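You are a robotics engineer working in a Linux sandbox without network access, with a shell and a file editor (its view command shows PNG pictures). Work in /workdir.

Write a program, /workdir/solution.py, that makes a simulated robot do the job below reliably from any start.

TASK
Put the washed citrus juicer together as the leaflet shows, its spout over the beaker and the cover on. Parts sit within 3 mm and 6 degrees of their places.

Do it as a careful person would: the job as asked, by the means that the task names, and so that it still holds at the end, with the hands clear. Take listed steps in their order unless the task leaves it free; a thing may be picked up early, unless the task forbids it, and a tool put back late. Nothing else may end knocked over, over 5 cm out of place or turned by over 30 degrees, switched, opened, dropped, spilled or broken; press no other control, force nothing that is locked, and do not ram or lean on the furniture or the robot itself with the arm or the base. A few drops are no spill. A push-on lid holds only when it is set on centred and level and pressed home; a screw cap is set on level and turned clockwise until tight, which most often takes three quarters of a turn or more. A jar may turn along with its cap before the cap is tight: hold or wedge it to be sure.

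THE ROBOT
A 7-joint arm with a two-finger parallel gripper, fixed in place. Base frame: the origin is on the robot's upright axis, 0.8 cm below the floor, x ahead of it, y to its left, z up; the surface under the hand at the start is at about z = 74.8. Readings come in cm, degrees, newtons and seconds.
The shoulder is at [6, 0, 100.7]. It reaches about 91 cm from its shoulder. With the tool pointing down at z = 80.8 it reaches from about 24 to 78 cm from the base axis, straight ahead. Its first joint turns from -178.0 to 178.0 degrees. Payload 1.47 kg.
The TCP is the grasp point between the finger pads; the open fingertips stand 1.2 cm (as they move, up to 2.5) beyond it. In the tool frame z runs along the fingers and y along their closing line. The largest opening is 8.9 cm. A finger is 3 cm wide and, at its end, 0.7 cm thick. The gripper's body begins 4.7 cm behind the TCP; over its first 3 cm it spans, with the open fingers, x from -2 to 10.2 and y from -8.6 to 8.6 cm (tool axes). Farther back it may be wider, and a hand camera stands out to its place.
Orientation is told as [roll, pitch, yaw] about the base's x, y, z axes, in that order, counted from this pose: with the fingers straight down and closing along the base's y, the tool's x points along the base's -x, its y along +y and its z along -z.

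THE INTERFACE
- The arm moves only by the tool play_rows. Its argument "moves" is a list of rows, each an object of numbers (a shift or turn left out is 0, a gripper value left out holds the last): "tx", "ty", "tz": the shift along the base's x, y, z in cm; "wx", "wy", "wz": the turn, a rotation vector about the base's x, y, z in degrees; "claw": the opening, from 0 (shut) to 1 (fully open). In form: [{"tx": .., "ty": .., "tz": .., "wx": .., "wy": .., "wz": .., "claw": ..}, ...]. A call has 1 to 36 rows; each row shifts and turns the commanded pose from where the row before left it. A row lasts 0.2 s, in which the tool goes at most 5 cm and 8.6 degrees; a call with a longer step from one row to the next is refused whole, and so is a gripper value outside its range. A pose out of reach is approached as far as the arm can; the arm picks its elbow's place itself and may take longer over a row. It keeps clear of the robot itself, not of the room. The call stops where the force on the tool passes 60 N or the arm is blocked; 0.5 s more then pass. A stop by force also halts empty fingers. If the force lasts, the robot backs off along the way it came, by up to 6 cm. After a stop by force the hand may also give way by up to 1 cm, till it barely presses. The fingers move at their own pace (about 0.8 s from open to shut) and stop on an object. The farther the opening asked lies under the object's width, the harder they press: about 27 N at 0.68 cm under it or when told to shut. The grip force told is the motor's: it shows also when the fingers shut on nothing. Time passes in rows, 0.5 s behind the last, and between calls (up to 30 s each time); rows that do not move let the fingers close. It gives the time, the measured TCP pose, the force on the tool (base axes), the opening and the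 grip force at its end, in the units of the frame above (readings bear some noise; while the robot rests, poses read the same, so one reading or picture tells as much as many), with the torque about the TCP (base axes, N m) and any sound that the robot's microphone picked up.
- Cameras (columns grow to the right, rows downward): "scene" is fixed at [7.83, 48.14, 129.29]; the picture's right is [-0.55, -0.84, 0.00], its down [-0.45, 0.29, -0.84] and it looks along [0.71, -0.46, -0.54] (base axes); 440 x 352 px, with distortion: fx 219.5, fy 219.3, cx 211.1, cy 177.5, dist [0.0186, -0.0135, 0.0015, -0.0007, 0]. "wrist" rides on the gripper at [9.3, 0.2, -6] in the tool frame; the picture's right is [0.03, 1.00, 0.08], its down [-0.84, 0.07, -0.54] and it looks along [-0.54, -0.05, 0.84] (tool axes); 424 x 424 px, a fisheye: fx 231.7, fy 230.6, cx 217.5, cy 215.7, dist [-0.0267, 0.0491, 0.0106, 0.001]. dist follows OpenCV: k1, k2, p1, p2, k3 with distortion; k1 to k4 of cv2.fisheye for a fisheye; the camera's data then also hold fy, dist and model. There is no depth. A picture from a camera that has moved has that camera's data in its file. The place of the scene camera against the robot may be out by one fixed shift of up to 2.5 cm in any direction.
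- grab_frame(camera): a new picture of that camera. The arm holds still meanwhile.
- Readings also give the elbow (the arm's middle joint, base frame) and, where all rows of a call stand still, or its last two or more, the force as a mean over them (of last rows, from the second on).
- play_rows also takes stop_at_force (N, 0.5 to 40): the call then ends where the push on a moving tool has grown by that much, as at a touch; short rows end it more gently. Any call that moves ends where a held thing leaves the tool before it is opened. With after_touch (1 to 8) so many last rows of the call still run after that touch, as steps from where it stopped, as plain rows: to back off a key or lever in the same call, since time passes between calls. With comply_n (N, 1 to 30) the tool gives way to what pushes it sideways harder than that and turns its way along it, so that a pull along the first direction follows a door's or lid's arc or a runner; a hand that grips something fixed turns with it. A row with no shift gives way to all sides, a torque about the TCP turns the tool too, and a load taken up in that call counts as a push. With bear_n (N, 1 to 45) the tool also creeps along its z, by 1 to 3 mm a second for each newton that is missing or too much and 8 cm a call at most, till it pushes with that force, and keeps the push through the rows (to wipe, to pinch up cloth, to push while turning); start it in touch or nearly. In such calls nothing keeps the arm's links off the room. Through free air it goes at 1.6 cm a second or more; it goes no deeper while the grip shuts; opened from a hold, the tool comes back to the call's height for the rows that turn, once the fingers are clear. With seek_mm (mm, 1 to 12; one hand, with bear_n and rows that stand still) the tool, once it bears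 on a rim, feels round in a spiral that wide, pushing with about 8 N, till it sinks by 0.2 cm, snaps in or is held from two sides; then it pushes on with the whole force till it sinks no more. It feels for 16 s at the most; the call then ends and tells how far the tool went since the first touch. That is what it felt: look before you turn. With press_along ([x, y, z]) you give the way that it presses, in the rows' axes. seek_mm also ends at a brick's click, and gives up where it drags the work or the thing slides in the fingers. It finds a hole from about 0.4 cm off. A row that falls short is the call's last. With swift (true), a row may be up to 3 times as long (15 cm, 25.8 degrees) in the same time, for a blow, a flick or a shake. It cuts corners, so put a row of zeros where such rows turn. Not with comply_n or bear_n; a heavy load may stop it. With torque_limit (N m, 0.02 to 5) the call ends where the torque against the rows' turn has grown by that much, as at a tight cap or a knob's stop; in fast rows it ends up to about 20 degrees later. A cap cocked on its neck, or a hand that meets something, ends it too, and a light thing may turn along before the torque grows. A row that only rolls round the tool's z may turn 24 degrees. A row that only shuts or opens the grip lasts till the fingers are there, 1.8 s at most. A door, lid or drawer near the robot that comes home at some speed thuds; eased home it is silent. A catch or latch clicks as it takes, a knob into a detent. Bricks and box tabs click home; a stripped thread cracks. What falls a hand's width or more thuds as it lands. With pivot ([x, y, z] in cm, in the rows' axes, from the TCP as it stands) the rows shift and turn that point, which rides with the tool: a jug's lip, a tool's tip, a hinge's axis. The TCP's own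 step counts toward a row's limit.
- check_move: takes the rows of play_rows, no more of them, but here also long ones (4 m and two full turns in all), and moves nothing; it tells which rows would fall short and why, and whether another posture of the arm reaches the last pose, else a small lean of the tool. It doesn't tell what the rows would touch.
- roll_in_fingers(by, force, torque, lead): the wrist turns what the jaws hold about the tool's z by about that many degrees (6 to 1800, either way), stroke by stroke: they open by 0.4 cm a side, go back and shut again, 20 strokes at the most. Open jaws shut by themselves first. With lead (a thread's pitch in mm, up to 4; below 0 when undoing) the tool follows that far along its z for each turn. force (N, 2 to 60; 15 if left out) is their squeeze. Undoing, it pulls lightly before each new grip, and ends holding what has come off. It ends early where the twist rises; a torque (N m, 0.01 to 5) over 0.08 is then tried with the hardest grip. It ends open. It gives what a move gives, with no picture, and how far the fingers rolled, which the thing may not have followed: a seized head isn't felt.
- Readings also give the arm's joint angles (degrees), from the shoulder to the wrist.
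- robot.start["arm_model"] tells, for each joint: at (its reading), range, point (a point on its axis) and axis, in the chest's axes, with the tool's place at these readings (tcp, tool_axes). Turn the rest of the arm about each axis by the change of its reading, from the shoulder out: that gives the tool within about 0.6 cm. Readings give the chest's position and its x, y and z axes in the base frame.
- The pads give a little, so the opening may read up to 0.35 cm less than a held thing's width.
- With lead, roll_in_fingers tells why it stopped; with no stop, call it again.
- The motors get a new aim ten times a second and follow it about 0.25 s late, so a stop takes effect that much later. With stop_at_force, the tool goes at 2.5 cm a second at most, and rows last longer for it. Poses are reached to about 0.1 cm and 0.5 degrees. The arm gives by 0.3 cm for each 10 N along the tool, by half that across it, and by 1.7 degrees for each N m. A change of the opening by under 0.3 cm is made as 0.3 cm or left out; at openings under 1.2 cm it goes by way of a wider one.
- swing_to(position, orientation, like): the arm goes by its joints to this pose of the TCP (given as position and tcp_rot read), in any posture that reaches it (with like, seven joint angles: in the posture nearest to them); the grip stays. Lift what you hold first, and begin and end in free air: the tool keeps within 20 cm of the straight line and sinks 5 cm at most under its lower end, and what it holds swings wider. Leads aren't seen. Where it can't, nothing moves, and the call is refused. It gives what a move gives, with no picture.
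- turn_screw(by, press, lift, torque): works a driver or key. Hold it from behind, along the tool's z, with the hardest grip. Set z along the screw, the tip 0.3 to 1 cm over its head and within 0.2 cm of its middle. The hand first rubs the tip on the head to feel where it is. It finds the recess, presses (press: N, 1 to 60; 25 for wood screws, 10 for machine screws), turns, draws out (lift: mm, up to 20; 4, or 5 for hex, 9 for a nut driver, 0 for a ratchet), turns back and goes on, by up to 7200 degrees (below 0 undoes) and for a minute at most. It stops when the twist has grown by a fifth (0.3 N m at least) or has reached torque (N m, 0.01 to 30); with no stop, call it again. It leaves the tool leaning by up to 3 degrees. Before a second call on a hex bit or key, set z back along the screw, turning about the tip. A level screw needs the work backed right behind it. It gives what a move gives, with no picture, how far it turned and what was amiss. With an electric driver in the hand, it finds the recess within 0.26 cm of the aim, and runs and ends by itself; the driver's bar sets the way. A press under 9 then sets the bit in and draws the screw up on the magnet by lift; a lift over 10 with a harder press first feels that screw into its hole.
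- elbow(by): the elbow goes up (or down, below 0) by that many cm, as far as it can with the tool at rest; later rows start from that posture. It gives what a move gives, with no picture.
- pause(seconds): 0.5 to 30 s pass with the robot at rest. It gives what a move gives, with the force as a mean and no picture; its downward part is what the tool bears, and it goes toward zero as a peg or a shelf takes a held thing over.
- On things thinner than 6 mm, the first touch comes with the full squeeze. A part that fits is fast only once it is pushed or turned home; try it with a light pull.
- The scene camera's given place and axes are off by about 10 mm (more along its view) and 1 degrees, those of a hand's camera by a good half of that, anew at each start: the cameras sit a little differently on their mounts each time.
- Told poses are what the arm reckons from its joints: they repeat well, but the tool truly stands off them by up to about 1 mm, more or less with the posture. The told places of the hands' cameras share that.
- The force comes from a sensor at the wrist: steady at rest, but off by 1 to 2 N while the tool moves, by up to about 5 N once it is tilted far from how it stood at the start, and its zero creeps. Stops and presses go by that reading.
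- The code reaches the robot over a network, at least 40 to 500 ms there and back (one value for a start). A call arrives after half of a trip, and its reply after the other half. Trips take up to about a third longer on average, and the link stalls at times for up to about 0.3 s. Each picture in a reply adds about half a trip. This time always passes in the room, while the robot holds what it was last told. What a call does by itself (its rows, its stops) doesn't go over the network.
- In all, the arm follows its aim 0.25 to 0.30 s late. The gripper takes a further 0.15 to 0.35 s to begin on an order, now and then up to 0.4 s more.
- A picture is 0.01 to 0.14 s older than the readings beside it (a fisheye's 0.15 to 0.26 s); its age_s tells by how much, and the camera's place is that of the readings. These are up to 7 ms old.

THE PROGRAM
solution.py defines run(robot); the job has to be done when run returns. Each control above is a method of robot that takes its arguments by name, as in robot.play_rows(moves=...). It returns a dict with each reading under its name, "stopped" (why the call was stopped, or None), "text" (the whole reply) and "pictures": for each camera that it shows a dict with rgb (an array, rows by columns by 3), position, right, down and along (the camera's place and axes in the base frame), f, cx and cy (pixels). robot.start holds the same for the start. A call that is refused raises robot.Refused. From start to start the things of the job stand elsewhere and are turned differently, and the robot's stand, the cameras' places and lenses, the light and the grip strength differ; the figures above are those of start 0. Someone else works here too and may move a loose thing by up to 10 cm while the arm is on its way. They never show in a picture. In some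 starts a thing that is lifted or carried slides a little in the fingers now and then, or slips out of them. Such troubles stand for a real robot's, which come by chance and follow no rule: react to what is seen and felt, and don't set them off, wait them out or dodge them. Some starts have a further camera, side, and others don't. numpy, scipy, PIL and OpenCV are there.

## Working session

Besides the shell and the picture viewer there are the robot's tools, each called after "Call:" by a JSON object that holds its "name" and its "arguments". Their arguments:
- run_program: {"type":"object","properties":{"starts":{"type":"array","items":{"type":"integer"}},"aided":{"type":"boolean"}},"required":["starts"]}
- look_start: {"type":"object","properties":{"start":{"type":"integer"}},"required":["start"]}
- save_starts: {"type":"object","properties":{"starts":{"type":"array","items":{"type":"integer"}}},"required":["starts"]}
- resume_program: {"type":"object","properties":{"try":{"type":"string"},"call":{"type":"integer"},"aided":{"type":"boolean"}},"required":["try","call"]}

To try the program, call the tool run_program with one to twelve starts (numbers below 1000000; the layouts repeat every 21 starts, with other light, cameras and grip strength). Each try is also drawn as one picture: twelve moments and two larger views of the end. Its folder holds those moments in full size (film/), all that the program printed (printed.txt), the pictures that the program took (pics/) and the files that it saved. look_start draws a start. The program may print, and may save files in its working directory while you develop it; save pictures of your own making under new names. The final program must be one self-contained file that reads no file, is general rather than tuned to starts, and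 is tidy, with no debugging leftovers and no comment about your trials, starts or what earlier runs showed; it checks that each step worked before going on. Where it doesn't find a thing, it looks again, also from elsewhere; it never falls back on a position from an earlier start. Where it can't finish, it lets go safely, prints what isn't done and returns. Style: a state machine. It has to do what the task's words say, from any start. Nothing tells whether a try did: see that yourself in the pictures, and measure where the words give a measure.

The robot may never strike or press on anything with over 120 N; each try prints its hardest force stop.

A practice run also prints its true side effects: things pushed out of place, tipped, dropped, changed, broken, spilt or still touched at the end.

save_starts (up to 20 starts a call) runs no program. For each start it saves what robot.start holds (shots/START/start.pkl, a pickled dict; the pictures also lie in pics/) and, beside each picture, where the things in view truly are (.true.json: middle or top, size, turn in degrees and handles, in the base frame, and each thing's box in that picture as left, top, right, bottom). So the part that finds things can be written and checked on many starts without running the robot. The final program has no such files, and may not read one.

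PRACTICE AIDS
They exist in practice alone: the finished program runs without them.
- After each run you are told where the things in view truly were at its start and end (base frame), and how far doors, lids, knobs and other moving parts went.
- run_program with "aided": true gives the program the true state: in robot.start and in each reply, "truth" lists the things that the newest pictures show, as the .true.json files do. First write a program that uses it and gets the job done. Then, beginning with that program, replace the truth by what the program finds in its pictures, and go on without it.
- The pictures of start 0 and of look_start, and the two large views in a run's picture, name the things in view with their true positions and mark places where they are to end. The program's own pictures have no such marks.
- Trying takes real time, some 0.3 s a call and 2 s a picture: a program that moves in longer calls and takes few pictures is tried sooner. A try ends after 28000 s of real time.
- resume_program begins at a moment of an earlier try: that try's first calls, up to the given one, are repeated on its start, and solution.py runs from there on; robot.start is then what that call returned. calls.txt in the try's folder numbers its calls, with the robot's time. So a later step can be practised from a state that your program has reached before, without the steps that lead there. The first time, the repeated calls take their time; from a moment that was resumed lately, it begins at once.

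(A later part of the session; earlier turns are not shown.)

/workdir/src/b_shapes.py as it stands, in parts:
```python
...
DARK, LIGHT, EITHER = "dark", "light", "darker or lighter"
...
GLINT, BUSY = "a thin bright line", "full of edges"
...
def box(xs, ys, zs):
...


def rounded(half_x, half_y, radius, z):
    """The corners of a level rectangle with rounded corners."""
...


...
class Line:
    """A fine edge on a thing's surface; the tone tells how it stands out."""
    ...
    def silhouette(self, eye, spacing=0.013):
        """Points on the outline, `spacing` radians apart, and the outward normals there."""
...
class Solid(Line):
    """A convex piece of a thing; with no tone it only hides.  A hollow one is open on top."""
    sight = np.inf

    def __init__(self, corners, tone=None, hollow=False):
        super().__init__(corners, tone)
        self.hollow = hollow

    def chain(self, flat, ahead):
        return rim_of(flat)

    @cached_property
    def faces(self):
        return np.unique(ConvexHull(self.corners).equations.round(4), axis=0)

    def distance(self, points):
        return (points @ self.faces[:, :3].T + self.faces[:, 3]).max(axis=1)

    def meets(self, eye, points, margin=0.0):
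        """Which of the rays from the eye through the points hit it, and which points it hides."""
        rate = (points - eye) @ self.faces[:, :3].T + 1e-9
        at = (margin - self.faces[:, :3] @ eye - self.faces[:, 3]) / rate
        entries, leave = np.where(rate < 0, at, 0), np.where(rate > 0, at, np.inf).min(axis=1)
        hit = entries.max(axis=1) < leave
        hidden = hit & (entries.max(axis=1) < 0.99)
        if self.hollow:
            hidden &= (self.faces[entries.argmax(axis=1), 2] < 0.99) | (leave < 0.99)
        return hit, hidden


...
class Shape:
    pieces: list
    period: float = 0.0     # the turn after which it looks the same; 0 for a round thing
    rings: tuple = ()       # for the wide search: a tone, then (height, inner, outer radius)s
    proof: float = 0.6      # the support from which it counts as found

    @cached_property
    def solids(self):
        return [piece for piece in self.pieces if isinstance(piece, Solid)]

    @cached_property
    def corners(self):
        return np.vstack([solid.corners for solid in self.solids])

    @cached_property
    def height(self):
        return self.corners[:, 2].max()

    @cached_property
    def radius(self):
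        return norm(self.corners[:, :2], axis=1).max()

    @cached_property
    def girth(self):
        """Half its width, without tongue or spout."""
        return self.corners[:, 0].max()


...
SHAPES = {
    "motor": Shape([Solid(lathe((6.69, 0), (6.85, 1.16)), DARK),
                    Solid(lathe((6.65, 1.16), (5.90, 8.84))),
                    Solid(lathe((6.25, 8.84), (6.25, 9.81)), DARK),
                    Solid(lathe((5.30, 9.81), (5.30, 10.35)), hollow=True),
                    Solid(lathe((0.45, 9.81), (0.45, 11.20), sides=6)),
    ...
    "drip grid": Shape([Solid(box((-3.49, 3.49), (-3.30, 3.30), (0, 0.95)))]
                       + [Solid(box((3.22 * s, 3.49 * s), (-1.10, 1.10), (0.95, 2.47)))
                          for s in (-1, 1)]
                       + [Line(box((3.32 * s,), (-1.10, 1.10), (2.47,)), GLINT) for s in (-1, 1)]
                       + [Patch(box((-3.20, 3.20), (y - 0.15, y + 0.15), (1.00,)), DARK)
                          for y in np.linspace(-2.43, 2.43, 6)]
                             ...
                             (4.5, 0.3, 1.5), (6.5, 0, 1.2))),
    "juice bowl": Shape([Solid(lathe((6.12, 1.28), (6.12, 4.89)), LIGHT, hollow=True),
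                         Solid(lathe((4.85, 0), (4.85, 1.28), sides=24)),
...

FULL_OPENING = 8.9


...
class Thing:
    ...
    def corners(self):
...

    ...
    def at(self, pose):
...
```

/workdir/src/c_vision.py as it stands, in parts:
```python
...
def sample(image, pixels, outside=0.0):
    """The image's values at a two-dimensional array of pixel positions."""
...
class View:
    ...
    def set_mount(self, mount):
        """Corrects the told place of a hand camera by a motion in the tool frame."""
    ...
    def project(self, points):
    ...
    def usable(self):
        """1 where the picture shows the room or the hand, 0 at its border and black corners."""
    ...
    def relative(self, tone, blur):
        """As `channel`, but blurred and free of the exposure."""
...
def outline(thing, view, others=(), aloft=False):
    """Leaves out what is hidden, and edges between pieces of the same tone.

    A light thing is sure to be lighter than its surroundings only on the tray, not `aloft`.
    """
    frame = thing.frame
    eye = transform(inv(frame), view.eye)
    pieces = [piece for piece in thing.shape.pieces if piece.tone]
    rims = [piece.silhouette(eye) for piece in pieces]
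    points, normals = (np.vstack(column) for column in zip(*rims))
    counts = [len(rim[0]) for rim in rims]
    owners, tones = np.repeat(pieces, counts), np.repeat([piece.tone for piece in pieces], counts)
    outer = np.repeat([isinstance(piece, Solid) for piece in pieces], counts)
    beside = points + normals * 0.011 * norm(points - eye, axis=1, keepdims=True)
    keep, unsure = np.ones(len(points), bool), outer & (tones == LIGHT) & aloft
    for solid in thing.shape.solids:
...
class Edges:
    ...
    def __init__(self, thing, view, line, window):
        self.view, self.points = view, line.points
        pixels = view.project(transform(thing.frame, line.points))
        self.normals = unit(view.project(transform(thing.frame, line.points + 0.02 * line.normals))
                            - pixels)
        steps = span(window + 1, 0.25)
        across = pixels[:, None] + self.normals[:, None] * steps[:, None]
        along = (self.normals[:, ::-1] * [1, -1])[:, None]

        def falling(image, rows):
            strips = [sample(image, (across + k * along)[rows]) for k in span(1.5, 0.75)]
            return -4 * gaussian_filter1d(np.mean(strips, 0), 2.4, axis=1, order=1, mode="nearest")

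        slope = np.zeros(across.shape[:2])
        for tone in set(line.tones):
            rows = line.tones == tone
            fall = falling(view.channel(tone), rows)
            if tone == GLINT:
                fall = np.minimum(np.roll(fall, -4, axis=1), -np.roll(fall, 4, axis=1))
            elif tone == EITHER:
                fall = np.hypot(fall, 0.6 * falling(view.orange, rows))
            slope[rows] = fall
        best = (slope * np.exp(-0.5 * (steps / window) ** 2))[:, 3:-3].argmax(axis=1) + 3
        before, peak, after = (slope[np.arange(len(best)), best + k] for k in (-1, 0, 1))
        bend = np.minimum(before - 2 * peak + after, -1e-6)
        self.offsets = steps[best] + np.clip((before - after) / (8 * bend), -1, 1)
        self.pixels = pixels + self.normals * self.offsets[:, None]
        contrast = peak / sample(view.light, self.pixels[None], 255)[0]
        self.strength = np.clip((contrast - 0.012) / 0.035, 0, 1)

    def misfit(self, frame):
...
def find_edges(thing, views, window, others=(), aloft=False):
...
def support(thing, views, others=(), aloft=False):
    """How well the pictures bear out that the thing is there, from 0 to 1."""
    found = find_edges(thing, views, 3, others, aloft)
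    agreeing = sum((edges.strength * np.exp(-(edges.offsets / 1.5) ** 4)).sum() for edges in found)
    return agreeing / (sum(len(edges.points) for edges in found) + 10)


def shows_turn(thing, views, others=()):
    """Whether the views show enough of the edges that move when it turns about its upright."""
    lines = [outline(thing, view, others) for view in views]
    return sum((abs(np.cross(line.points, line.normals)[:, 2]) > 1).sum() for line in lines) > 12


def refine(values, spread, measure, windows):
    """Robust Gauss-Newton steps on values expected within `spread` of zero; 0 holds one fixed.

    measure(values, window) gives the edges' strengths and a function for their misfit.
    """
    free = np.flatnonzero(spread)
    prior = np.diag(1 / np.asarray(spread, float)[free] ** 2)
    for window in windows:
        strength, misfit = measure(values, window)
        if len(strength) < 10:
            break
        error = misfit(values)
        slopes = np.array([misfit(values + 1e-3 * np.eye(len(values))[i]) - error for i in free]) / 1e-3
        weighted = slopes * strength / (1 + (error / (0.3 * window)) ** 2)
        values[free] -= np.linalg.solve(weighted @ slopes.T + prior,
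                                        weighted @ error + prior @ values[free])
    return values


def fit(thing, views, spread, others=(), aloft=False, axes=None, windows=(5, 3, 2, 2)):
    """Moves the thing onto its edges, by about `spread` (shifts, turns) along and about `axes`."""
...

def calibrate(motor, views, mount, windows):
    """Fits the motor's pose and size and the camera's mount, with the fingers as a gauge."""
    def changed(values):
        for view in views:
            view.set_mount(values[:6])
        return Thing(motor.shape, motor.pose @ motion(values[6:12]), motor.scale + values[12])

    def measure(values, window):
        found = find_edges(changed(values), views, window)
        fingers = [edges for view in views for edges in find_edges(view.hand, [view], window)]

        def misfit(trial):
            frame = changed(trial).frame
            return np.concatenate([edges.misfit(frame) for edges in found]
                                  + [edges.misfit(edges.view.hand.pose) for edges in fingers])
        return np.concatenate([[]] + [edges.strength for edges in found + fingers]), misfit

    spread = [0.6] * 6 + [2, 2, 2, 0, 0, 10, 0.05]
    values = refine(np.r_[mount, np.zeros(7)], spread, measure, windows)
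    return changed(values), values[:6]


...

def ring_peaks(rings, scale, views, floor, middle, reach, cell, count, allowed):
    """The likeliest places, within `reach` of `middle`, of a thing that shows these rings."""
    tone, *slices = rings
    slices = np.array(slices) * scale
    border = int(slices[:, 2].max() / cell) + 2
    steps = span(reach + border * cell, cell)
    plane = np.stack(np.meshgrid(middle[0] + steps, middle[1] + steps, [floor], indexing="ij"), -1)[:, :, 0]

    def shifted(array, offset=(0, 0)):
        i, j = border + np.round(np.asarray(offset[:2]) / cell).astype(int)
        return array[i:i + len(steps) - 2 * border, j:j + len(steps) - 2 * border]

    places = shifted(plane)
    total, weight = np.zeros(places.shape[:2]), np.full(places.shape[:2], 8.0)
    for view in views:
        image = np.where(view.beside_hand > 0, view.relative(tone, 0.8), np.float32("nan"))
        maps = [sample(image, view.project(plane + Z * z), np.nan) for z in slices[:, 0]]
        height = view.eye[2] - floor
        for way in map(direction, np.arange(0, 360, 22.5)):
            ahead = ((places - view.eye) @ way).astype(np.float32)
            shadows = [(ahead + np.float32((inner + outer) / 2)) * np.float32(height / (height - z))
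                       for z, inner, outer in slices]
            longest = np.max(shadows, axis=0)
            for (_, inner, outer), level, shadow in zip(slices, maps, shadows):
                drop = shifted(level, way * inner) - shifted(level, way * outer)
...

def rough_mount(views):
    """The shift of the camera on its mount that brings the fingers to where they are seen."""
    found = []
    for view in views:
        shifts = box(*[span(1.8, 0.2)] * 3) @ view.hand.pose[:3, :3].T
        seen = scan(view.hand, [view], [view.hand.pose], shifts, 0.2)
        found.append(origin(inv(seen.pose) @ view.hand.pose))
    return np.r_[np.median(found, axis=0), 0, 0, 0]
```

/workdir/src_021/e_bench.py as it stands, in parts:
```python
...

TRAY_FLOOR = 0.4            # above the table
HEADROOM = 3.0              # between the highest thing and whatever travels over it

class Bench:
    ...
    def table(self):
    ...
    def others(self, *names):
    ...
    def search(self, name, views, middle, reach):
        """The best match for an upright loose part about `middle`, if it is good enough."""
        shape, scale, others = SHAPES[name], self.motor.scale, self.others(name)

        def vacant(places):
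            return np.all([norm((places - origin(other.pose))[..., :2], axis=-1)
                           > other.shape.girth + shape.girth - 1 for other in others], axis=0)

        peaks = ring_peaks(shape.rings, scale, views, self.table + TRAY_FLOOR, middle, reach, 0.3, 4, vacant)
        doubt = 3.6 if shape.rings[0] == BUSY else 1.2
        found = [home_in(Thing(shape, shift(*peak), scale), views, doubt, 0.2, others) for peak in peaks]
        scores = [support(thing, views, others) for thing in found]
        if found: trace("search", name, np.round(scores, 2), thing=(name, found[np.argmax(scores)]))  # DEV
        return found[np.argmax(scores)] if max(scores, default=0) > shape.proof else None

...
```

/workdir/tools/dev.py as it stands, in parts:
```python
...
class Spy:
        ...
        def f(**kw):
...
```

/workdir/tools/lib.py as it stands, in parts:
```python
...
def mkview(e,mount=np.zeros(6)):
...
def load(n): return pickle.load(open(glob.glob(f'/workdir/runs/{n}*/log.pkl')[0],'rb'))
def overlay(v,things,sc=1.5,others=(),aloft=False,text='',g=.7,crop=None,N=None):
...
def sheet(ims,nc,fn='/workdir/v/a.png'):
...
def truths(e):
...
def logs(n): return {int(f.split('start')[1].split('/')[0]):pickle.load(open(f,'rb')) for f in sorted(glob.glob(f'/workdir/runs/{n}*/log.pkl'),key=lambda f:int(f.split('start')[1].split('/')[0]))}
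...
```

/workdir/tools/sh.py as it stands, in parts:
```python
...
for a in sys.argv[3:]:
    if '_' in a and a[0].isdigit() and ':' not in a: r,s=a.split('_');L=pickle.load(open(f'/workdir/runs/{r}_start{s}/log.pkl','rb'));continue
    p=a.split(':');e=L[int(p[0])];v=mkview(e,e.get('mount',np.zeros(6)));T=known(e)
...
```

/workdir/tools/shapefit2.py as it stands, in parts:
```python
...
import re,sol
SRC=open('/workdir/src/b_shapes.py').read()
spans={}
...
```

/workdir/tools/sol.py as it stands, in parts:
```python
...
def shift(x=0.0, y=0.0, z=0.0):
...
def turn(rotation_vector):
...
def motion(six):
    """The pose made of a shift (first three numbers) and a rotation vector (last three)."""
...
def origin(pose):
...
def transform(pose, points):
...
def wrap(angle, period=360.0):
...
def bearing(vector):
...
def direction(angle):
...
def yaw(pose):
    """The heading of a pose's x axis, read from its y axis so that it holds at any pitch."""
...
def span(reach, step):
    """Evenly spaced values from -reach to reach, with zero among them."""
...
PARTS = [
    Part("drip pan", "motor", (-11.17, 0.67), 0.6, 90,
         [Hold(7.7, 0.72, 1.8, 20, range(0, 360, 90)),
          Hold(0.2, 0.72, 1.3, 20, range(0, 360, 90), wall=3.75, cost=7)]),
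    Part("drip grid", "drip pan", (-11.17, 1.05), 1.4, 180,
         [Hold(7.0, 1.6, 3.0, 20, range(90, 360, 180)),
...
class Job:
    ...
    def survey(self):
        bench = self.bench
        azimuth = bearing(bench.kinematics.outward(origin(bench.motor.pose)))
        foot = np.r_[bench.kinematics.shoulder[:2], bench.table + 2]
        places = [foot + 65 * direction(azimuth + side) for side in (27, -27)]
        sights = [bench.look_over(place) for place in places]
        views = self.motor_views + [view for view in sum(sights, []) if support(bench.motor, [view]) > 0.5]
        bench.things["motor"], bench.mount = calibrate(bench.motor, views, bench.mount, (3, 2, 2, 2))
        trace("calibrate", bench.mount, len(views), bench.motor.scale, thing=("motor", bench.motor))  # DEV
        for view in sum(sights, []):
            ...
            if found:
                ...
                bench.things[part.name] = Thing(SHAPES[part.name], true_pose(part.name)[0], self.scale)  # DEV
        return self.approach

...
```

View /workdir/v/a.png

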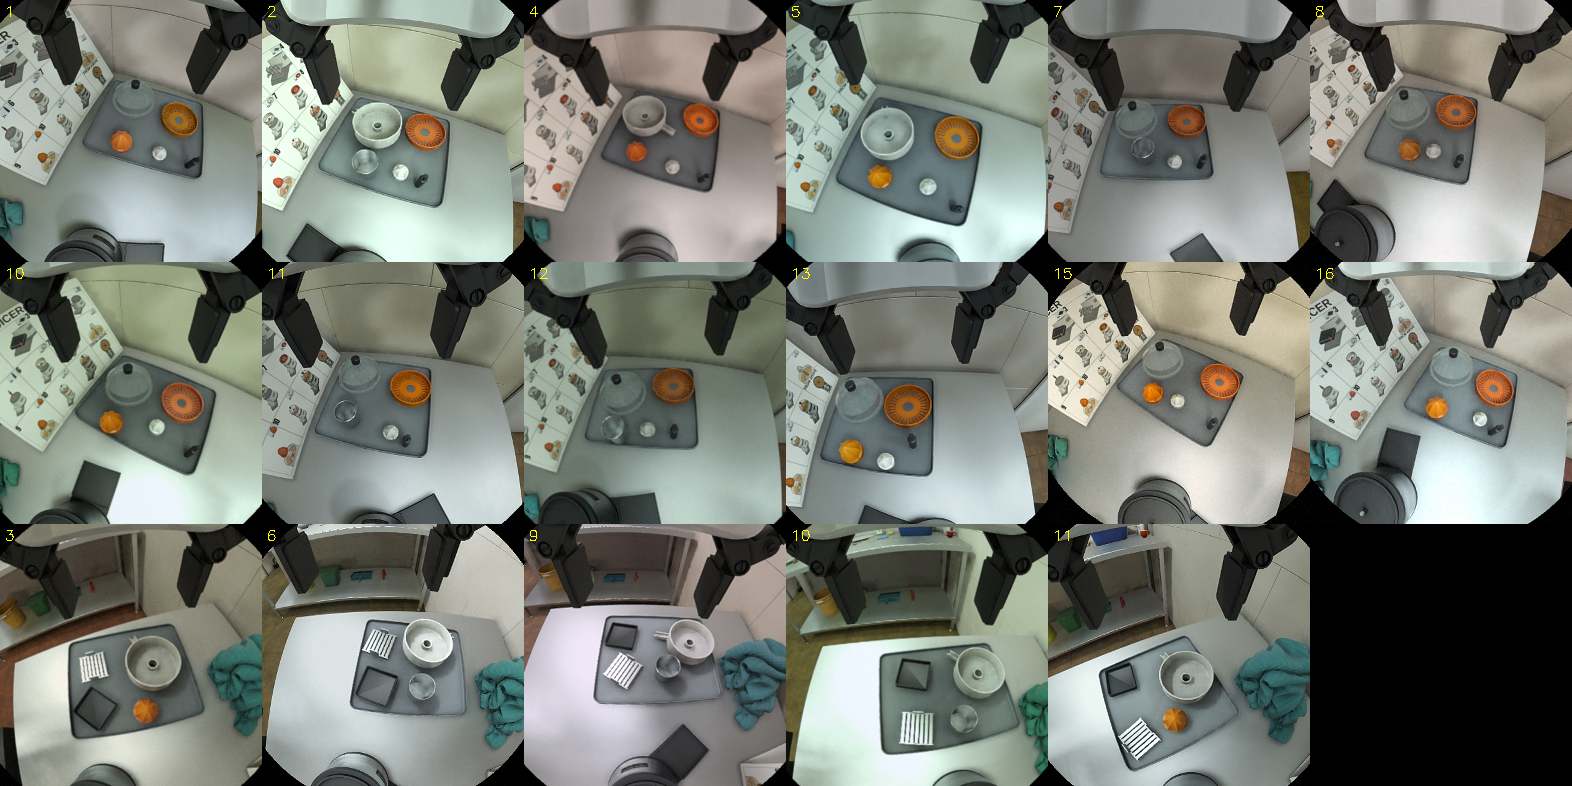

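```bash
cd /workdir && python - <<'E'
p='src/b_shapes.py';s=open(p).read()
s=s.replace('''                       + [Line(box((3.32 * s,), (-1.10, 1.10), (2.47,)), GLINT) for s in (-1, 1)]
''','').replace('(0.95, 2.47)','(0.95, 2.63)')
s=s.replace('''FULL_OPENING = 8.9
''','''TRAY_FLOOR, TRAY_RIM = 0.4, 1.45        # heights above the table
FULL_OPENING = 8.9


def tray_shape(half_x, half_y):
    return Shape([Solid(np.vstack([rounded(half_x - 0.3, half_y - 0.3, 1.7, 0),
                                   rounded(half_x, half_y, 2, TRAY_RIM)]), DARK, hollow=True)])
''')
open(p,'w').write(s)

p='src/c_vision.py';s=open(p).read()
s=s.replace('''        contrast = peak / sample(view.light, self.pixels[None], 255)[0]
        self.strength = np.clip((contrast - 0.012) / 0.035, 0, 1)
''','''        self.contrast = peak / sample(view.light, self.pixels[None], 255)[0]
        self.strength = np.clip((self.contrast - 0.012) / 0.035, 0, 1)
        self.nearness = np.exp(-(self.offsets / 1.5) ** 4)
        self.leverage = np.clip(abs(np.cross(line.points, line.normals)[:, 2]) - 0.45, 0, 1)
''')
s=s.replace('''(edges.strength * np.exp(-(edges.offsets / 1.5) ** 4)).sum()''','''edges.strength @ edges.nearness''')
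a=s.index('def shows_turn');b=s.index('def refine')
s=s[:a]+'''def turn_evidence(thing, views, others=(), aloft=False):
    """How many clear edges are met among those that move when it turns about its upright."""
    return sum((np.tanh(edges.contrast / 0.1) * edges.nearness) @ edges.leverage
               for edges in find_edges(thing, views, 2, others, aloft))


def best_turn(thing, views, others=(), aloft=False):
    """The thing, turned about its upright so that its spout or ribs match best."""
    trials = [thing.at(thing.pose @ turn(Z * angle)) for angle in range(0, thing.shape.period, 3)]
    return max(trials, key=lambda trial: turn_evidence(trial, views, others, aloft), default=thing)


'''+s[b:]
s=s.replace('''


def rough_mount''','''

def search_tray(views, middle, others):
    """The dark rectangle about `middle`, a point on the table."""
    depths, along = np.arange(4, 26, 0.2), span(9, 1)
    images = [np.where(view.beside_hand > 0, view.relative(DARK, 1), np.float32("nan"))
              for view in views]
    sides = np.zeros((360, len(depths) - 4))
    for angle, (view, image) in product(range(360), zip(views, images)):
        points = (middle + Z * TRAY_RIM / 2 + depths[:, None, None] * direction(angle)
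                  + along[:, None] * direction(angle + 90))
        level = sample(image, view.project(points), np.nan)
        sides[angle] += np.nan_to_num(np.tanh((level[:-4] - level[4:]) / 0.25)).sum(axis=1)
    angle = sides.max(axis=1).reshape(4, 90).sum(axis=0).argmax()
    ahead, behind = depths[2 + sides[angle::90].argmax(axis=1)].reshape(2, 2)
    pose, half = shift(*middle) @ turn(Z * angle) @ shift(*(ahead - behind) / 2), (ahead + behind) / 2

    def changed(values):
        return Thing(tray_shape(*half + values[6:]), pose @ motion(values))

    def measure(values, window):
        found = find_edges(changed(values), views, window, others)

        def misfit(trial):
            frame = pose @ motion(trial) @ np.diag([*(half + trial[6:]) / (half + values[6:]), 1, 1])
            return np.concatenate([edges.misfit(frame) for edges in found])
        return np.concatenate([[]] + [edges.strength for edges in found]), misfit

    return changed(refine(np.zeros(8), [1, 1, 0, 0, 0, 3, 1, 1], measure, (6, 4, 2)))


def rough_mount''')
open(p,'w').write(s)
p='src/b_shapes.py';s=open(p).read()
s=s.replace("period: float = 0.0     #","period: int = 0         #");open(p,'w').write(s)
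p='src/e_bench.py';s=open(p).read()
s=s.replace("TRAY_FLOOR = 0.4            # above the table\n","");open(p,'w').write(s)
E
cd tools; cat > r1.py <<'E'
"""replay of the survey"""
from lib import *
def go(a):
    r,s=a;L=pickle.load(open(f'/workdir/runs/{r}_start{s}/log.pkl','rb'));out=[]
    cal=[e for e in L if 'calibrate' in e['tag']][-3:];sv=[e for e in L if 'survey' in e['tag']];e=[e for e in L if 'approach' in e['tag']][0]
    T=truths(sv[-1]);motor=Thing(SHAPES['motor'],*e['things']['motor'])
    V=[mkview(x,e['mount']) for x in cal+sv]
    motor,mount=calibrate(motor,[v for v in V if support(motor,[v])>.5],e['mount'],(3,2,2,2))
    for v in V:v.set_mount(mount)
    err=lambda n,t:'%s %.1f'%(origin(t.pose)-origin(T[n].pose),wrap(yaw(t.pose)-yaw(T[n].pose),t.shape.period) if t.shape.period else 0)
    out.append(f'== {s} motor '+err('motor',motor)+' %.3f'%(motor.scale-T['motor'].scale))
    b=Bench.__new__(Bench);b.things={'motor':motor};sights=[V[3:6],V[6:9]]
    az=bearing(origin(motor.pose)-[6,0,0]);places=[np.r_[6,0,b.table+2]+65*direction(az+d) for d in (27,-27)]
    sc={}
    sol.trace=lambda *a,**k:sc.setdefault(a[1],[]).extend(a[2])
    side={}
    for part in sorted(PARTS,key=lambda p:-SHAPES[p.name].girth):
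        n=part.name;found=[(t,v) for p,v in zip(places,sights) if (t:=b.search(n,v,p,26))]
        if found:b.things[n],side[n]=max(found,key=lambda m:support(*m,b.others()))
    for n,t in b.things.items():
        if n=='juice bowl':
            ev=np.array([turn_evidence(t.at(t.pose@turn(Z*a)),side[n],b.others(n)) for a in range(0,360,3)]);k=ev.argmax();out.append('spout %.0f next %.0f'%(ev[k],ev[abs(wrap(np.arange(120)-k,120))>6].max()))
            b.things[n]=fit(t.at(t.pose@turn(Z*3*k)),side[n],[1,1,.1,0,0,3],b.others(n))
    for n in sc:out.append('%-13s %s %s'%(n,np.sort(sc[n])[::-1][:3],err(n,b.things[n]) if n in b.things else 'MISSING'))
    for v in sights:
        mid=np.mean([origin(b.things[n].pose) for n in side if side[n] is v],0);mid[2]=b.table
        t=search_tray(v,mid,b.others());tt=[x['truth']['parts tray'] for x in sv];tt=min(tt,key=lambda x:norm(x['centre']-origin(t.pose)))
        out.append('tray %.2f %s %s %s %.1f'%(support(t,v,b.others()),(origin(t.pose)-tt['centre'])[:2],np.sort(2*t.shape.corners.max(0)[:2]),tt['size'],wrap(yaw(t.pose)-tt['yaw'],90)))
    pickle.dump((mount,{n:(t.pose,t.scale) for n,t in b.things.items()},{n:sights.index(v) for n,v in side.items()}),open(f'/workdir/v/sv{s}.pkl','wb'))
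    return '\n'.join(out)
if __name__=='__main__':
    from multiprocessing import Pool
    A=[(f.split('/')[3][:3],int(f.split('start')[1].split('/')[0])) for r in sys.argv[1:] for f in sorted(glob.glob(f'/workdir/runs/{r}*/log.pkl'))]
    for o in Pool(2).imap(go,A):print(o,flush=True)
E
export OMP_NUM_THREADS=1 OPENBLAS_NUM_THREADS=1; time python r1.py 020 021 > ../v/r1.txt; sort -s -k1,2 ../v/r1.txt | sed 's/  */ /g'
```

```text
== 0 motor [ 0.03 -0.06 0.05] -0.2 -0.004
== 1 motor [0.08 0.05 0.13] 0.4 -0.001
== 10 motor [-0.04 0.06 0.06] 0.0 -0.004
== 11 motor [ 0. -0.15 0.06] -0.1 -0.003
== 2 motor [ 0. -0. 0.07] -0.4 -0.002
== 3 motor [ 0.07 -0.01 0.07] 0.5 -0.005
== 4 motor [ 0.13 0.01 -0.05] -0.1 -0.002
== 5 motor [-0.01 -0.07 -0.01] 0.4 -0.003
== 6 motor [-0.02 0.16 0.06] -0.1 -0.001
== 7 motor [0.05 0. 0.04] -0.3 -0.003
== 8 motor [0. 0. 0.12] -0.1 -0.005
== 9 motor [-0.08 -0.07 0. ] -0.3 -0.002
drip grid [0.96 0.71 0.32] [-0.04 0.06 -0.15] -0.1
drip grid [0.96 0.27 0.24] [-0.07 0.09 -0.17] 0.1
drip grid [0.96 0.29 0.29] [-0.03 0.03 -0.12] 0.2
drip grid [0.95 0.95 0.95] [-0.01 0.08 -0.05] 0.4
drip grid [0.97 0.97 0.26] [-0.03 0.01 -0.02] -0.1
drip grid [0.96 0.3 0.29] [ 0.05 -0.09 -0.07] -0.2
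drip grid [0.95 0.27 0.26] [0.16 0. 0.03] -0.5
drip grid [0.9 0.28 0.27] [ 0.12 0.05 -0.1 ] -0.2
drip grid [0.96 0.32 0.31] [-0.04 0.1 -0. ] -0.1
drip grid [0.96 0.96 0.34] [ 0.03 -0.03 -0.11] 0.4
drip grid [0.96 0.96 0.29] [-0.01 0.06 -0.16] -0.2
drip grid [0.96 0.34 0.3 ] [-0.07 0.08 -0.08] 0.0
drip pan [0.95 0.52 0.4 ] [ 0.06 -0.01 -0.07] 0.4
drip pan [0.95 0.41 0.39] [ 0.02 0.03 -0.01] -0.6
drip pan [0.95 0.63 0.45] [ 0.13 -0.08 -0.01] -0.4
drip pan [0.93 0.57 0.45] [0.06 0.01 0.03] 0.4
drip pan [0.92 0.47 0.4 ] [ 0.08 -0.03 -0.08] 0.0
drip pan [0.93 0.53 0.41] [ 0.14 -0.08 -0.07] 0.1
drip pan [0.94 0.57 0.43] [ 0.19 -0.01 -0.11] -0.1
drip pan [0.86 0.45 0.42] [ 0.05 0.1 -0.13] -0.3
drip pan [0.89 0.46 0.45] [-0.01 0.12 -0.07] 0.6
drip pan [0.95 0.59 0.37] [ 0.06 0.03 -0.13] -0.4
drip pan [0.85 0.4 0.39] [ 0.12 0.03 -0.06] 0.1
drip pan [0.94 0.36 0.33] [ 0.06 -0.01 0. ] -0.3
drive shaft [0.82 0.46 0.46] [ 0.02 -0.02 0.02] 0.0
drive shaft [0.75 0.49 0.41] [ 0.02 -0.03 0.07] 0.0
drive shaft [0.8 0.44 0.34] [0.06 0.05 0.01] 0.0
drive shaft [0.75 0.47 0.4 ] [0.07 0.05 0.11] 0.0
drive shaft [0.74 0.41 0.38] [ 0.03 -0.03 0.04] 0.0
drive shaft [0.8 0.46 0.42] [ 0.01 -0.09 0.05] 0.0
drive shaft [0.78 0.45 0.43] [ 0.08 -0.04 0.05] 0.0
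drive shaft [0.68 0.53 0.33] [-0. 0. -0.07] 0.0
drive shaft [0.81 0.46 0.39] [ 0.03 0.06 -0. ] 0.0
drive shaft [0.77 0.41 0.35] [ 0.11 0.02 -0.02] 0.0
drive shaft [0.79 0.47 0.44] [-0.06 -0. 0.07] 0.0
drive shaft [0.76 0.44 0.37] [0.05 0.03 0.14] 0.0
dust cover [0.7 0.33 0.3 ] [ 0.06 -0.01 -0.07] 0.0
dust cover [0.58 0.3 0.28] [ 0.06 0.14 -0.03] 0.0
dust cover [0.58 0.31 0.29] [ 0.05 -0.04 -0. ] 0.0
dust cover [0.77 0.33 0.33] [-0.01 -0.03 0.09] 0.0
dust cover [0.79 0.34 0.32] [ 0.04 -0.01 0.04] 0.0
dust cover [0.8 0.34 0.3 ] [-0.04 -0.15 -0. ] 0.0
dust cover [0.77 0.34 0.27] [ 0.03 -0.02 0.07] 0.0
dust cover [0.58 0.29 0.29] [ 0.09 0.17 -0.04] 0.0
dust cover [0.87 0.37 0.37] [0.1 0.1 0.02] 0.0
dust cover [0.81 0.32 0.28] [0.06 0.03 0.05] 0.0
dust cover [0.82 0.31 0.24] [-0.05 -0.03 0.03] 0.0
dust cover [0.82 0.36 0.3 ] [-0.03 0.05 0.09] 0.0
juice beaker [0.55 0.35 0.3 ] [-0.04 -0.08 -0.03] 0.0
juice beaker [0.51 0.31 0.3 ] [-0.03 0.09 -0. ] 0.0
juice beaker [0.53 0.3 0.3 ] [ 0.07 -0.02 -0.03] 0.0
juice beaker [0.57 0.35 0.29] [ 0.01 -0.01 0.06] 0.0
juice beaker [0.48 0.35 0.31] [-0.03 0. -0.02] 0.0
juice beaker [0.74 0.29 0.27] [ 0.03 -0.19 -0.08] 0.0
juice beaker [0.51 0.29 0.25] [ 0.09 -0.1 0.01] 0.0
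juice beaker [0.38 0.3 0.27] MISSING
juice beaker [0.61 0.38 0.31] [0.01 0.13 0.01] 0.0
juice beaker [0.7 0.26 0.24] [ 0.06 0. -0.11] 0.0
juice beaker [0.63 0.27 0.26] [-0.04 0.03 -0.02] 0.0
juice beaker [0.61 0.31 0.27] [-0.06 0.09 -0.05] 0.0
juice bowl [0.8 0.3 0.3] [-0.02 0.04 0.05] -1.2
juice bowl [0.81 0.23 0.21] [0.02 0.03 0.09] 0.6
juice bowl [0.81 0.25 0.24] [-0.04 0.11 0.11] -0.5
juice bowl [0.72 0.3 0.27] [0.07 0.01 0.13] 0.2
juice bowl [0.8 0.31 0.26] [-0.07 0.03 0.12] -1.1
juice bowl [0.77 0.33 0.3 ] [ 0.06 -0.14 0.03] -0.9
juice bowl [0.79 0.28 0.26] [ 0.18 -0.06 0.23] -0.6
juice bowl [0.76 0.29 0.27] [0.11 0.04 0.18] 1.1
juice bowl [0.82 0.25 0.24] [-0.03 0.13 0.09] 0.6
juice bowl [0.77 0.28 0.26] [ 0.02 -0.01 0.05] -0.5
juice bowl [0.81 0.27 0.26] [-0. 0.02 0.04] -1.0
juice bowl [0.79 0.27 0.26] [-0.03 -0.04 0.06] -2.2
large reamer [0.82 0.22 0.22] [-0.01 -0.02 -0.04] 0.2
large reamer [0.8 0.23 0.2 ] [-0.04 0.06 -0. ] -2.5
large reamer [0.83 0.23 0.2 ] [ 0.03 -0.04 0.04] -0.8
large reamer [0.86 0.22 0.2 ] [-0.01 0.08 0.12] -0.7
large reamer [0.82 0.24 0.24] [-0.04 0.02 0.09] 2.5
large reamer [0.83 0.23 0.23] [ 0.08 -0.08 0.03] -0.4
large reamer [0.8 0.28 0.25] [0.13 0.03 0.03] -2.8
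large reamer [0.87 0.23 0.22] [ 0.14 -0.01 -0.03] 1.2
large reamer [0.79 0.23 0.18] [0.15 0.08 0.07] -11.0
large reamer [0.8 0.27 0.21] [ 0.12 0.05 -0.04] 1.5
large reamer [0.83 0.24 0.23] [-0.07 -0.06 0.07] 4.3
large reamer [0.84 0.26 0.17] [-0. -0.02 0.08] 1.5
pulp strainer [0.94 0.17 0.15] [-0.05 0.08 0.03] 0.0
pulp strainer [0.9 0.13 0.13] [0.01 0.03 0.14] 0.0
pulp strainer [0.9 0.17 0.13] [0.07 0.03 0.11] 0.0
pulp strainer [0.91 0.17 0.17] [-0.04 0. 0.13] 0.0
pulp strainer [0.91 0.23 0.2 ] [-0.04 0.05 0.07] 0.0
pulp strainer [0.92 0.16 0.15] [-0.11 -0.13 0.11] 0.0
pulp strainer [0.91 0.23 0.18] [ 0.01 -0.04 0.13] 0.0
pulp strainer [0.88 0.23 0.22] [ 0.05 -0.09 -0.03] 0.0
pulp strainer [0.91 0.22 0.19] [0.04 0.08 0.01] 0.0
pulp strainer [0.92 0.21 0.15] [0.03 0.06 0. ] 0.0
pulp strainer [0.94 0.27 0.24] [-0.02 -0. 0.09] 0.0
pulp strainer [0.91 0.09 0.09] [0.01 0.06 0.2 ] 0.0
small reamer [0.71 0.47 0.36] [-0.1 0.03 0.14] 6.7
small reamer [0.72 0.37 0.29] [-0.03 0.07 0.13] 29.1
small reamer [0.73 0.41 0.4 ] [-0.05 -0.03 0.12] -20.4
small reamer [0.71 0.48 0.39] [0.02 0.03 0.16] 14.7
small reamer [0.7 0.44 0.37] [0.04 0.03 0.14] 21.3
small reamer [0.75 0.43 0.33] [-0.03 -0.13 0.13] 13.5
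small reamer [0.71 0.45 0.42] [ 0.06 -0.07 0.14] -25.7
small reamer [0.76 0.46 0.41] [0.1 0.01 0.04] -25.1
small reamer [0.72 0.45 0.37] [0.06 0.05 0.11] -15.0
small reamer [0.71 0.46 0.36] [0.07 0.05 0.07] -26.5
small reamer [0.75 0.42 0.41] [-0.02 0. 0.18] 24.3
small reamer [0.68 0.46 0.36] [-0.02 0.06 0.2 ] -20.0
spout 14 next 12
spout 17 next 10
spout 19 next 7
spout 21 next 5
spout 25 next 7
spout 26 next 6
spout 30 next 4
spout 31 next 6
spout 38 next 7
spout 39 next 8
spout 44 next 7
spout 45 next 10
tray 0.55 [ 1.44 -2.09] [30.74 34.44] [26.5, 32.5, 1.4] -1.1
tray 0.68 [2.68 0.06] [25.34 33.55] [25.6, 28.7, 1.5] -1.0
tray 0.70 [ 0.3 -2.27] [31.63 33.76] [27.7, 33.1, 1.4] 0.2
tray 0.71 [-4.86 0.52] [22.83 27.28] [27.7, 33.1, 1.4] -0.2
tray 0.74 [ 2. -1.29] [30.34 34.78] [28.0, 31.4, 1.5] 0.0
tray 0.76 [0.62 0.07] [25.71 33.67] [26.0, 32.9, 1.5] -0.0
tray 0.76 [ 1.31 -0. ] [27.06 30.96] [27.5, 28.6, 1.4] -0.1
tray 0.78 [ 1.27 -0.01] [27.04 34.14] [27.6, 32.0, 1.4] -0.3
tray 0.83 [ 0.14 -0.21] [27.03 31.65] [27.4, 32.1, 1.3] 0.0
tray 0.83 [ 0.6 -0.02] [27.46 33.67] [27.8, 33.1, 1.5] 0.2
tray 0.85 [ 0.06 -0.09] [27.25 31.6 ] [27.6, 32.0, 1.4] 0.0
tray 0.87 [0.05 0.07] [24.49 28.75] [24.9, 29.3, 1.4] -0.4
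tray 0.88 [ 0.13 -0.14] [24.57 28.94] [24.9, 29.3, 1.4] 0.5
tray 0.89 [ 0.07 -0.18] [27.42 29.01] [28.0, 29.5, 1.3] -0.0
tray 0.91 [ 0.15 -0.07] [26.07 32.04] [26.5, 32.5, 1.4] -0.3
tray 0.91 [ 0.15 -0.2 ] [27.24 28.35] [27.5, 28.6, 1.4] 0.3
tray 0.92 [ 0.02 -0. ] [26.94 31.56] [27.4, 32.1, 1.3] 0.0
tray 0.92 [-0. -0.16] [28.04 28.1 ] [28.5, 28.7, 1.3] -0.1
tray 0.93 [-0.14 0.06] [27.92 28.14] [28.5, 28.7, 1.3] 0.2
tray 0.94 [0.06 0.06] [27.43 28.97] [28.0, 29.5, 1.3] -0.2
tray 0.94 [ 0.13 -0.05] [27.75 31.13] [28.0, 31.4, 1.5] 0.2
tray 0.95 [-0.14 0.15] [25.26 28.19] [25.6, 28.7, 1.5] 0.5
tray 0.96 [ 0.05 -0. ] [25.65 32.47] [26.0, 32.9, 1.5] -0.1
tray 0.97 [ 0.3 -0.03] [27.47 32.69] [27.8, 33.1, 1.5] 0.1
real	1m45.300s
user	3m15.525s
sys	0m12.156s
```

```bash
cd /workdir/tools; grep "^==\|^tray 0.[5-7]\|^spout 1\|MISS" ../v/r1.txt | cut -c1-30 | tr '\n' ';'; cat > t9.py <<'E'
from lib import *
ims=[]
for s,k in [a.split(':') for a in sys.argv[1:]]:
    s=int(s);k=int(k);L=logs('02[01]_start%d'%s)[s];mount,T,side=pickle.load(open(f'/workdir/v/sv{s}.pkl','rb'));T={n:Thing(SHAPES[n],*a) for n,a in T.items()}
    V=[mkview(e,mount) for e in L if 'survey' in e['tag']][3*k:3*k+3]
    mid=np.mean([origin(T[n].pose) for n in side if side[n]==k],0);mid[2]=T['motor'].foot
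    t=search_tray(V,mid,list(T.values()))
    ims+=[overlay(v,[t],others=list(T.values()),crop=t,N=280,g=.9) for v in V]
sheet(ims,6)
E
python t9.py $(awk '/^==/{s=$2;k=0} /^tray/{if($2<0.75)printf "%s:%d ",s,k;k++}' ../v/r1.txt)
```

```text
== 2 motor [ 0.   -0.    0.07];spout 17 next 10;tray 0.78 [ 1.27 -0.01] [27.04;== 5 motor [-0.01 -0.07 -0.01];spout 19 next 7;== 0 motor [ 0.03 -0.06  0.05];== 1 motor [0.08 0.05 0.13] 0.;tray 0.55 [ 1.44 -2.09] [30.74;== 10 motor [-0.04  0.06  0.06;tray 0.76 [0.62 0.07] [25.71 3;== 11 motor [ 0.   -0.15  0.06;tray 0.76 [ 1.31 -0.  ] [27.06;== 3 motor [ 0.07 -0.01  0.07];== 4 motor [ 0.13  0.01 -0.05];juice beaker  [0.38 0.3  0.27];tray 0.74 [ 2.   -1.29] [30.34;== 6 motor [-0.02  0.16  0.06];spout 14 next 12;tray 0.68 [2.68 0.06] [25.34 3;== 7 motor [0.05 0.   0.04] -0;== 8 motor [0.   0.   0.12] -0;== 9 motor [-0.08 -0.07  0.  ];tray 0.71 [-4.86  0.52] [22.83;tray 0.70 [ 0.3  -2.27] [31.63;
```

View /workdir/v/a.png

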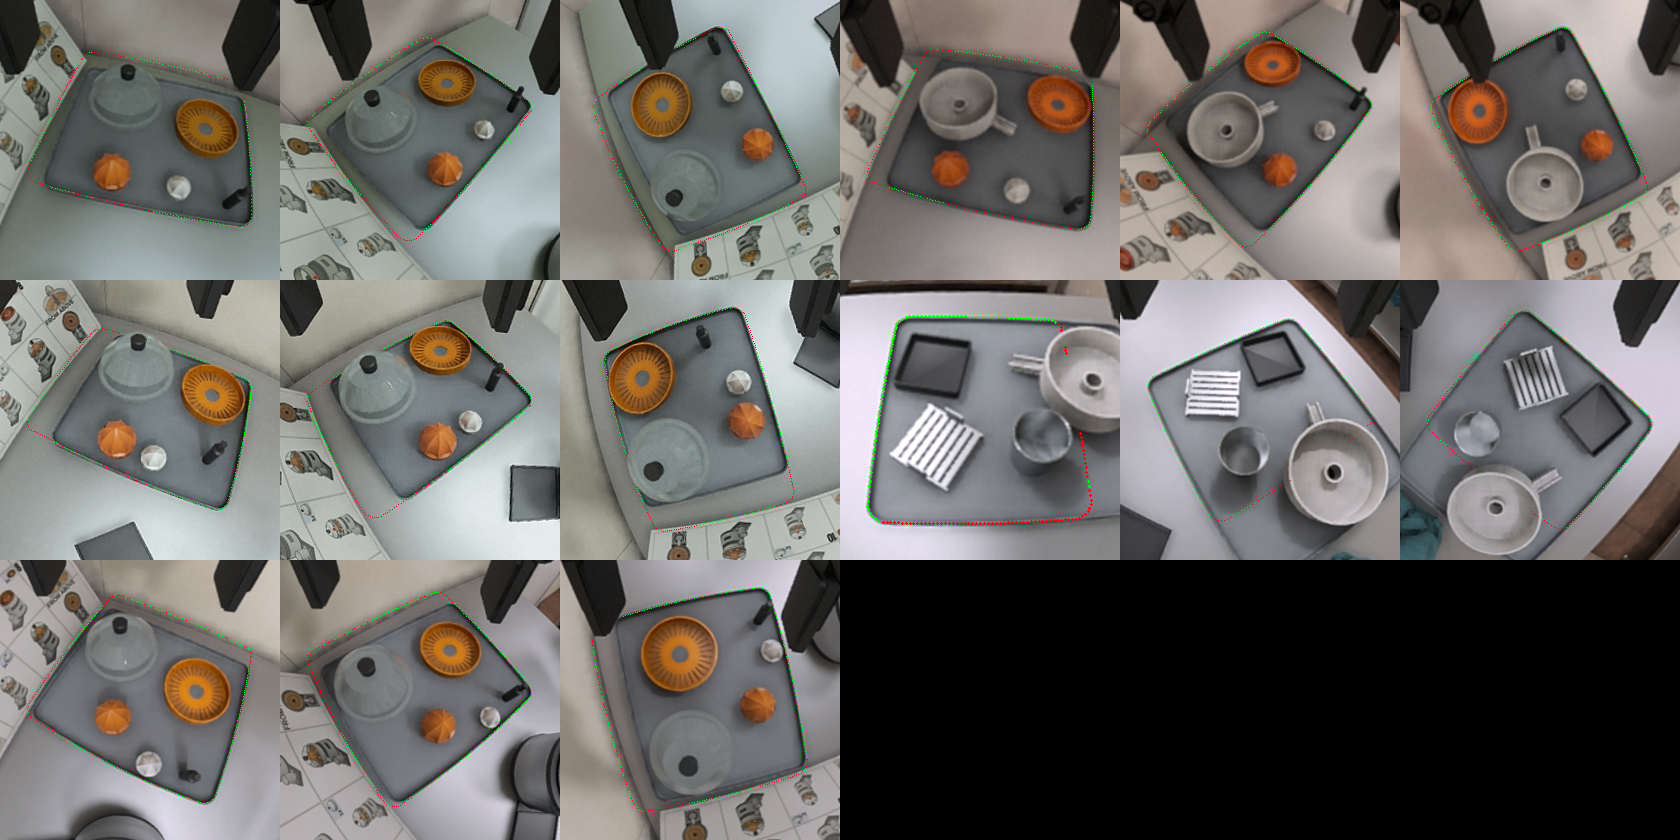

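```bash
cd /workdir && python - <<'E'
p='src/c_vision.py';s=open(p).read()
a=s.index('    @cached_property\n    def beside_hand');b=s.index('    @cached_property\n    def light')
s=s[:a]+'''    def beside(self, image, things=()):
        """The image, blank (NaN) where it is not usable or shows the hand or these things."""
        mask = self.usable.copy()
        for thing in [*things, self.hand] if self.hand else things:
            for solid in thing.shape.solids:
                rim = transform(thing.frame, solid.silhouette(thing.locate(self.eye))[0])
                if len(rim):
                    cv2.fillPoly(mask, [self.project(rim).astype(np.int32)], 0)
        return np.where(cv2.erode(mask, np.ones((7, 7))) > 0, image, np.float32("nan"))

'''+s[b:]
s=s.replace('''        image = np.where(view.beside_hand > 0, view.relative(tone, 0.8), np.float32("nan"))
''','''        image = view.beside(view.relative(tone, 0.8), others)
''').replace("cell, count, allowed):","cell, count, allowed, others=()):")
a=s.index('def search_tray');b=s.index('    pose, half = shift(*middle)')
s=s[:a]+'''def search_tray(views, contents, table):
    """The innermost dark rectangle round these things."""
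    middle = np.r_[np.mean([origin(thing.pose) for thing in contents], axis=0)[:2], table]
    depths, along = np.arange(4, 26, 0.2), span(9, 1)
    images = [view.beside(view.relative(DARK, 1), contents) for view in views]

    def side(angle):
        way = direction(angle)
        points = (middle + Z * TRAY_RIM / 2 + depths[:, None, None] * way
                  + along[:, None] * direction(angle + 90))
        level = np.hstack([sample(image, view.project(points), np.nan)
                           for view, image in zip(views, images)])
        drop = np.tanh((level[:-4] - level[4:]) / 0.12)
        score = np.nansum(drop, axis=1) / (np.isfinite(drop).sum(axis=1) + 4)
        score[depths[2:-2] < max((origin(thing.pose) - middle) @ way + 0.8 * thing.shape.girth
                                 for thing in contents)] = 0
        peaks = (score == maximum_filter(score, 9)) & (score >= 0.45 * score.max())
        return score.max(), depths[2 + peaks.argmax()]

    scores, distances = np.transpose([side(angle) for angle in range(360)])
    angle = scores.reshape(4, 90).sum(axis=0).argmax()
    ahead, behind = distances[angle::90].reshape(2, 2)
'''+s[b:]
s=s.replace("found = find_edges(changed(values), views, window, others)","found = find_edges(changed(values), views, window, contents)")
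s=s.replace("    eye = transform(inv(frame), view.eye)\n    pieces","    eye = thing.locate(view.eye)\n    pieces")
open(p,'w').write(s)
p='src/b_shapes.py';s=open(p).read()
s=s.replace('''    def distance(self, points):
        """How far the nearest of the points is from the thing, up to 3 cm."""
        near = transform(inv(self.frame), points[norm(points - self.middle, axis=1) < self.size + 3])''','''    def locate(self, points):
        """From the base frame to the shape's nominal measures."""
        return transform(inv(self.frame), points)

    def distance(self, points):
        """How far the nearest of the points is from the thing, up to 3 cm."""
        near = self.locate(points[norm(points - self.middle, axis=1) < self.size + 3])''')
open(p,'w').write(s)
p='src/e_bench.py';s=open(p).read()
s=s.replace("0.3, 4, vacant)","0.3, 4, vacant, others)");open(p,'w').write(s)
E
cd tools; sed -i 's/t=search_tray(v,mid,b.others())/t=search_tray(v,[b.things[n] for n in side if side[n] is v],b.table)/' r1.py
export OMP_NUM_THREADS=1 OPENBLAS_NUM_THREADS=1; python r1.py 020 021 > ../v/r1.txt; grep "^tray\|MISS\|beaker" ../v/r1.txt | sort | sed 's/  */ /g'
cat > t10.py <<'E'
from lib import *
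ims=[];n=sys.argv[1]
for s in map(int,sys.argv[2:]):
    L=logs('02[01]_start%d'%s)[s];mount,T,side=pickle.load(open(f'/workdir/v/sv{s}.pkl','rb'));E=[e for e in L if 'survey' in e['tag']];T=truths(E[-1]);t=T.pop(n)
    k=int(t.pose[1,3]<T['motor'].pose[1,3])
    ims+=[overlay(mkview(e,mount),[] if os.environ.get('RAW') else [t],others=list(T.values()),crop=t,N=200,g=.9,text=str(s)) for e in E[3*k:3*k+3]]
sheet(ims,9)
E
RAW=1 python t10.py "juice beaker" 0 1 2 3 4 5 6 7 8 9 10 11
```

```text
drip grid [0.28 0.27 0.21] MISSING
juice beaker [0.38 0.32 0.3 ] MISSING
juice beaker [0.48 0.35 0.31] [-0.03 0. -0.02] 0.0
juice beaker [0.51 0.29 0.26] [ 0.09 -0.1 0.01] 0.0
juice beaker [0.52 0.31 0.3 ] [-0.02 0.09 -0.01] 0.0
juice beaker [0.53 0.3 0.3 ] [ 0.07 -0.02 -0.03] 0.0
juice beaker [0.55 0.35 0.3 ] [-0.04 -0.08 -0.03] 0.0
juice beaker [0.57 0.29 0.24] [ 0.01 -0.02 0.06] 0.0
juice beaker [0.61 0.31 0.27] [-0.06 0.09 -0.05] 0.0
juice beaker [0.61 0.38 0.31] [0.01 0.13 0.01] 0.0
juice beaker [0.63 0.27 0.26] [-0.04 0.03 -0.02] 0.0
juice beaker [0.7 0.26 0.24] [ 0.06 0. -0.11] 0.0
juice beaker [0.74 0.29 0.27] [ 0.03 -0.19 -0.08] 0.0
tray 0.65 [-1.2 -0.01] [27.27 30.24] [27.7, 33.1, 1.4] -0.3
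tray 0.76 [0.17 1.91] [23.72 28.97] [28.0, 29.5, 1.3] -0.1
tray 0.76 [0.18 0.22] [25.99 32.05] [26.5, 32.5, 1.4] 0.2
tray 0.76 [0.62 0.09] [25.75 33.68] [26.0, 32.9, 1.5] -0.0
tray 0.81 [ 0.61 -0.06] [27.13 33.72] [27.7, 33.1, 1.4] -0.3
tray 0.83 [ 0.14 -0.21] [27.03 31.65] [27.4, 32.1, 1.3] 0.0
tray 0.83 [ 0.61 -0.02] [27.47 33.68] [27.8, 33.1, 1.5] 0.2
tray 0.85 [ 0.05 -0.1 ] [27.26 31.6 ] [27.6, 32.0, 1.4] 0.0
tray 0.86 [0.05 0.09] [24.52 28.74] [24.9, 29.3, 1.4] -0.3
tray 0.86 [0.15 0.01] [27.73 31.09] [28.0, 31.4, 1.5] 0.0
tray 0.88 [ 0.13 -0.14] [24.58 28.93] [24.9, 29.3, 1.4] 0.5
tray 0.88 [0.1 0.24] [25.31 28.35] [25.6, 28.7, 1.5] -0.4
tray 0.89 [ 0.07 -0.19] [27.44 29.01] [28.0, 29.5, 1.3] -0.1
tray 0.91 [ 0.15 -0.07] [26.07 32.04] [26.5, 32.5, 1.4] -0.3
tray 0.91 [ 0.15 -0.2 ] [27.24 28.35] [27.5, 28.6, 1.4] 0.3
tray 0.91 [-0.11 0.12] [27.05 31.36] [27.6, 32.0, 1.4] -0.1
tray 0.92 [ 0.02 -0. ] [26.94 31.56] [27.4, 32.1, 1.3] 0.0
tray 0.92 [-0. -0.16] [28.04 28.1 ] [28.5, 28.7, 1.3] -0.1
tray 0.93 [-0.13 0.06] [27.91 28.14] [28.5, 28.7, 1.3] 0.2
tray 0.94 [ 0.12 -0.05] [27.76 31.13] [28.0, 31.4, 1.5] 0.2
tray 0.94 [-0.09 -0.07] [27.06 28.15] [27.5, 28.6, 1.4] -0.2
tray 0.95 [-0.14 0.15] [25.26 28.19] [25.6, 28.7, 1.5] 0.5
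tray 0.96 [ 0.06 -0. ] [25.65 32.48] [26.0, 32.9, 1.5] -0.1
tray 0.97 [ 0.3 -0.03] [27.47 32.69] [27.8, 33.1, 1.5] 0.1
```

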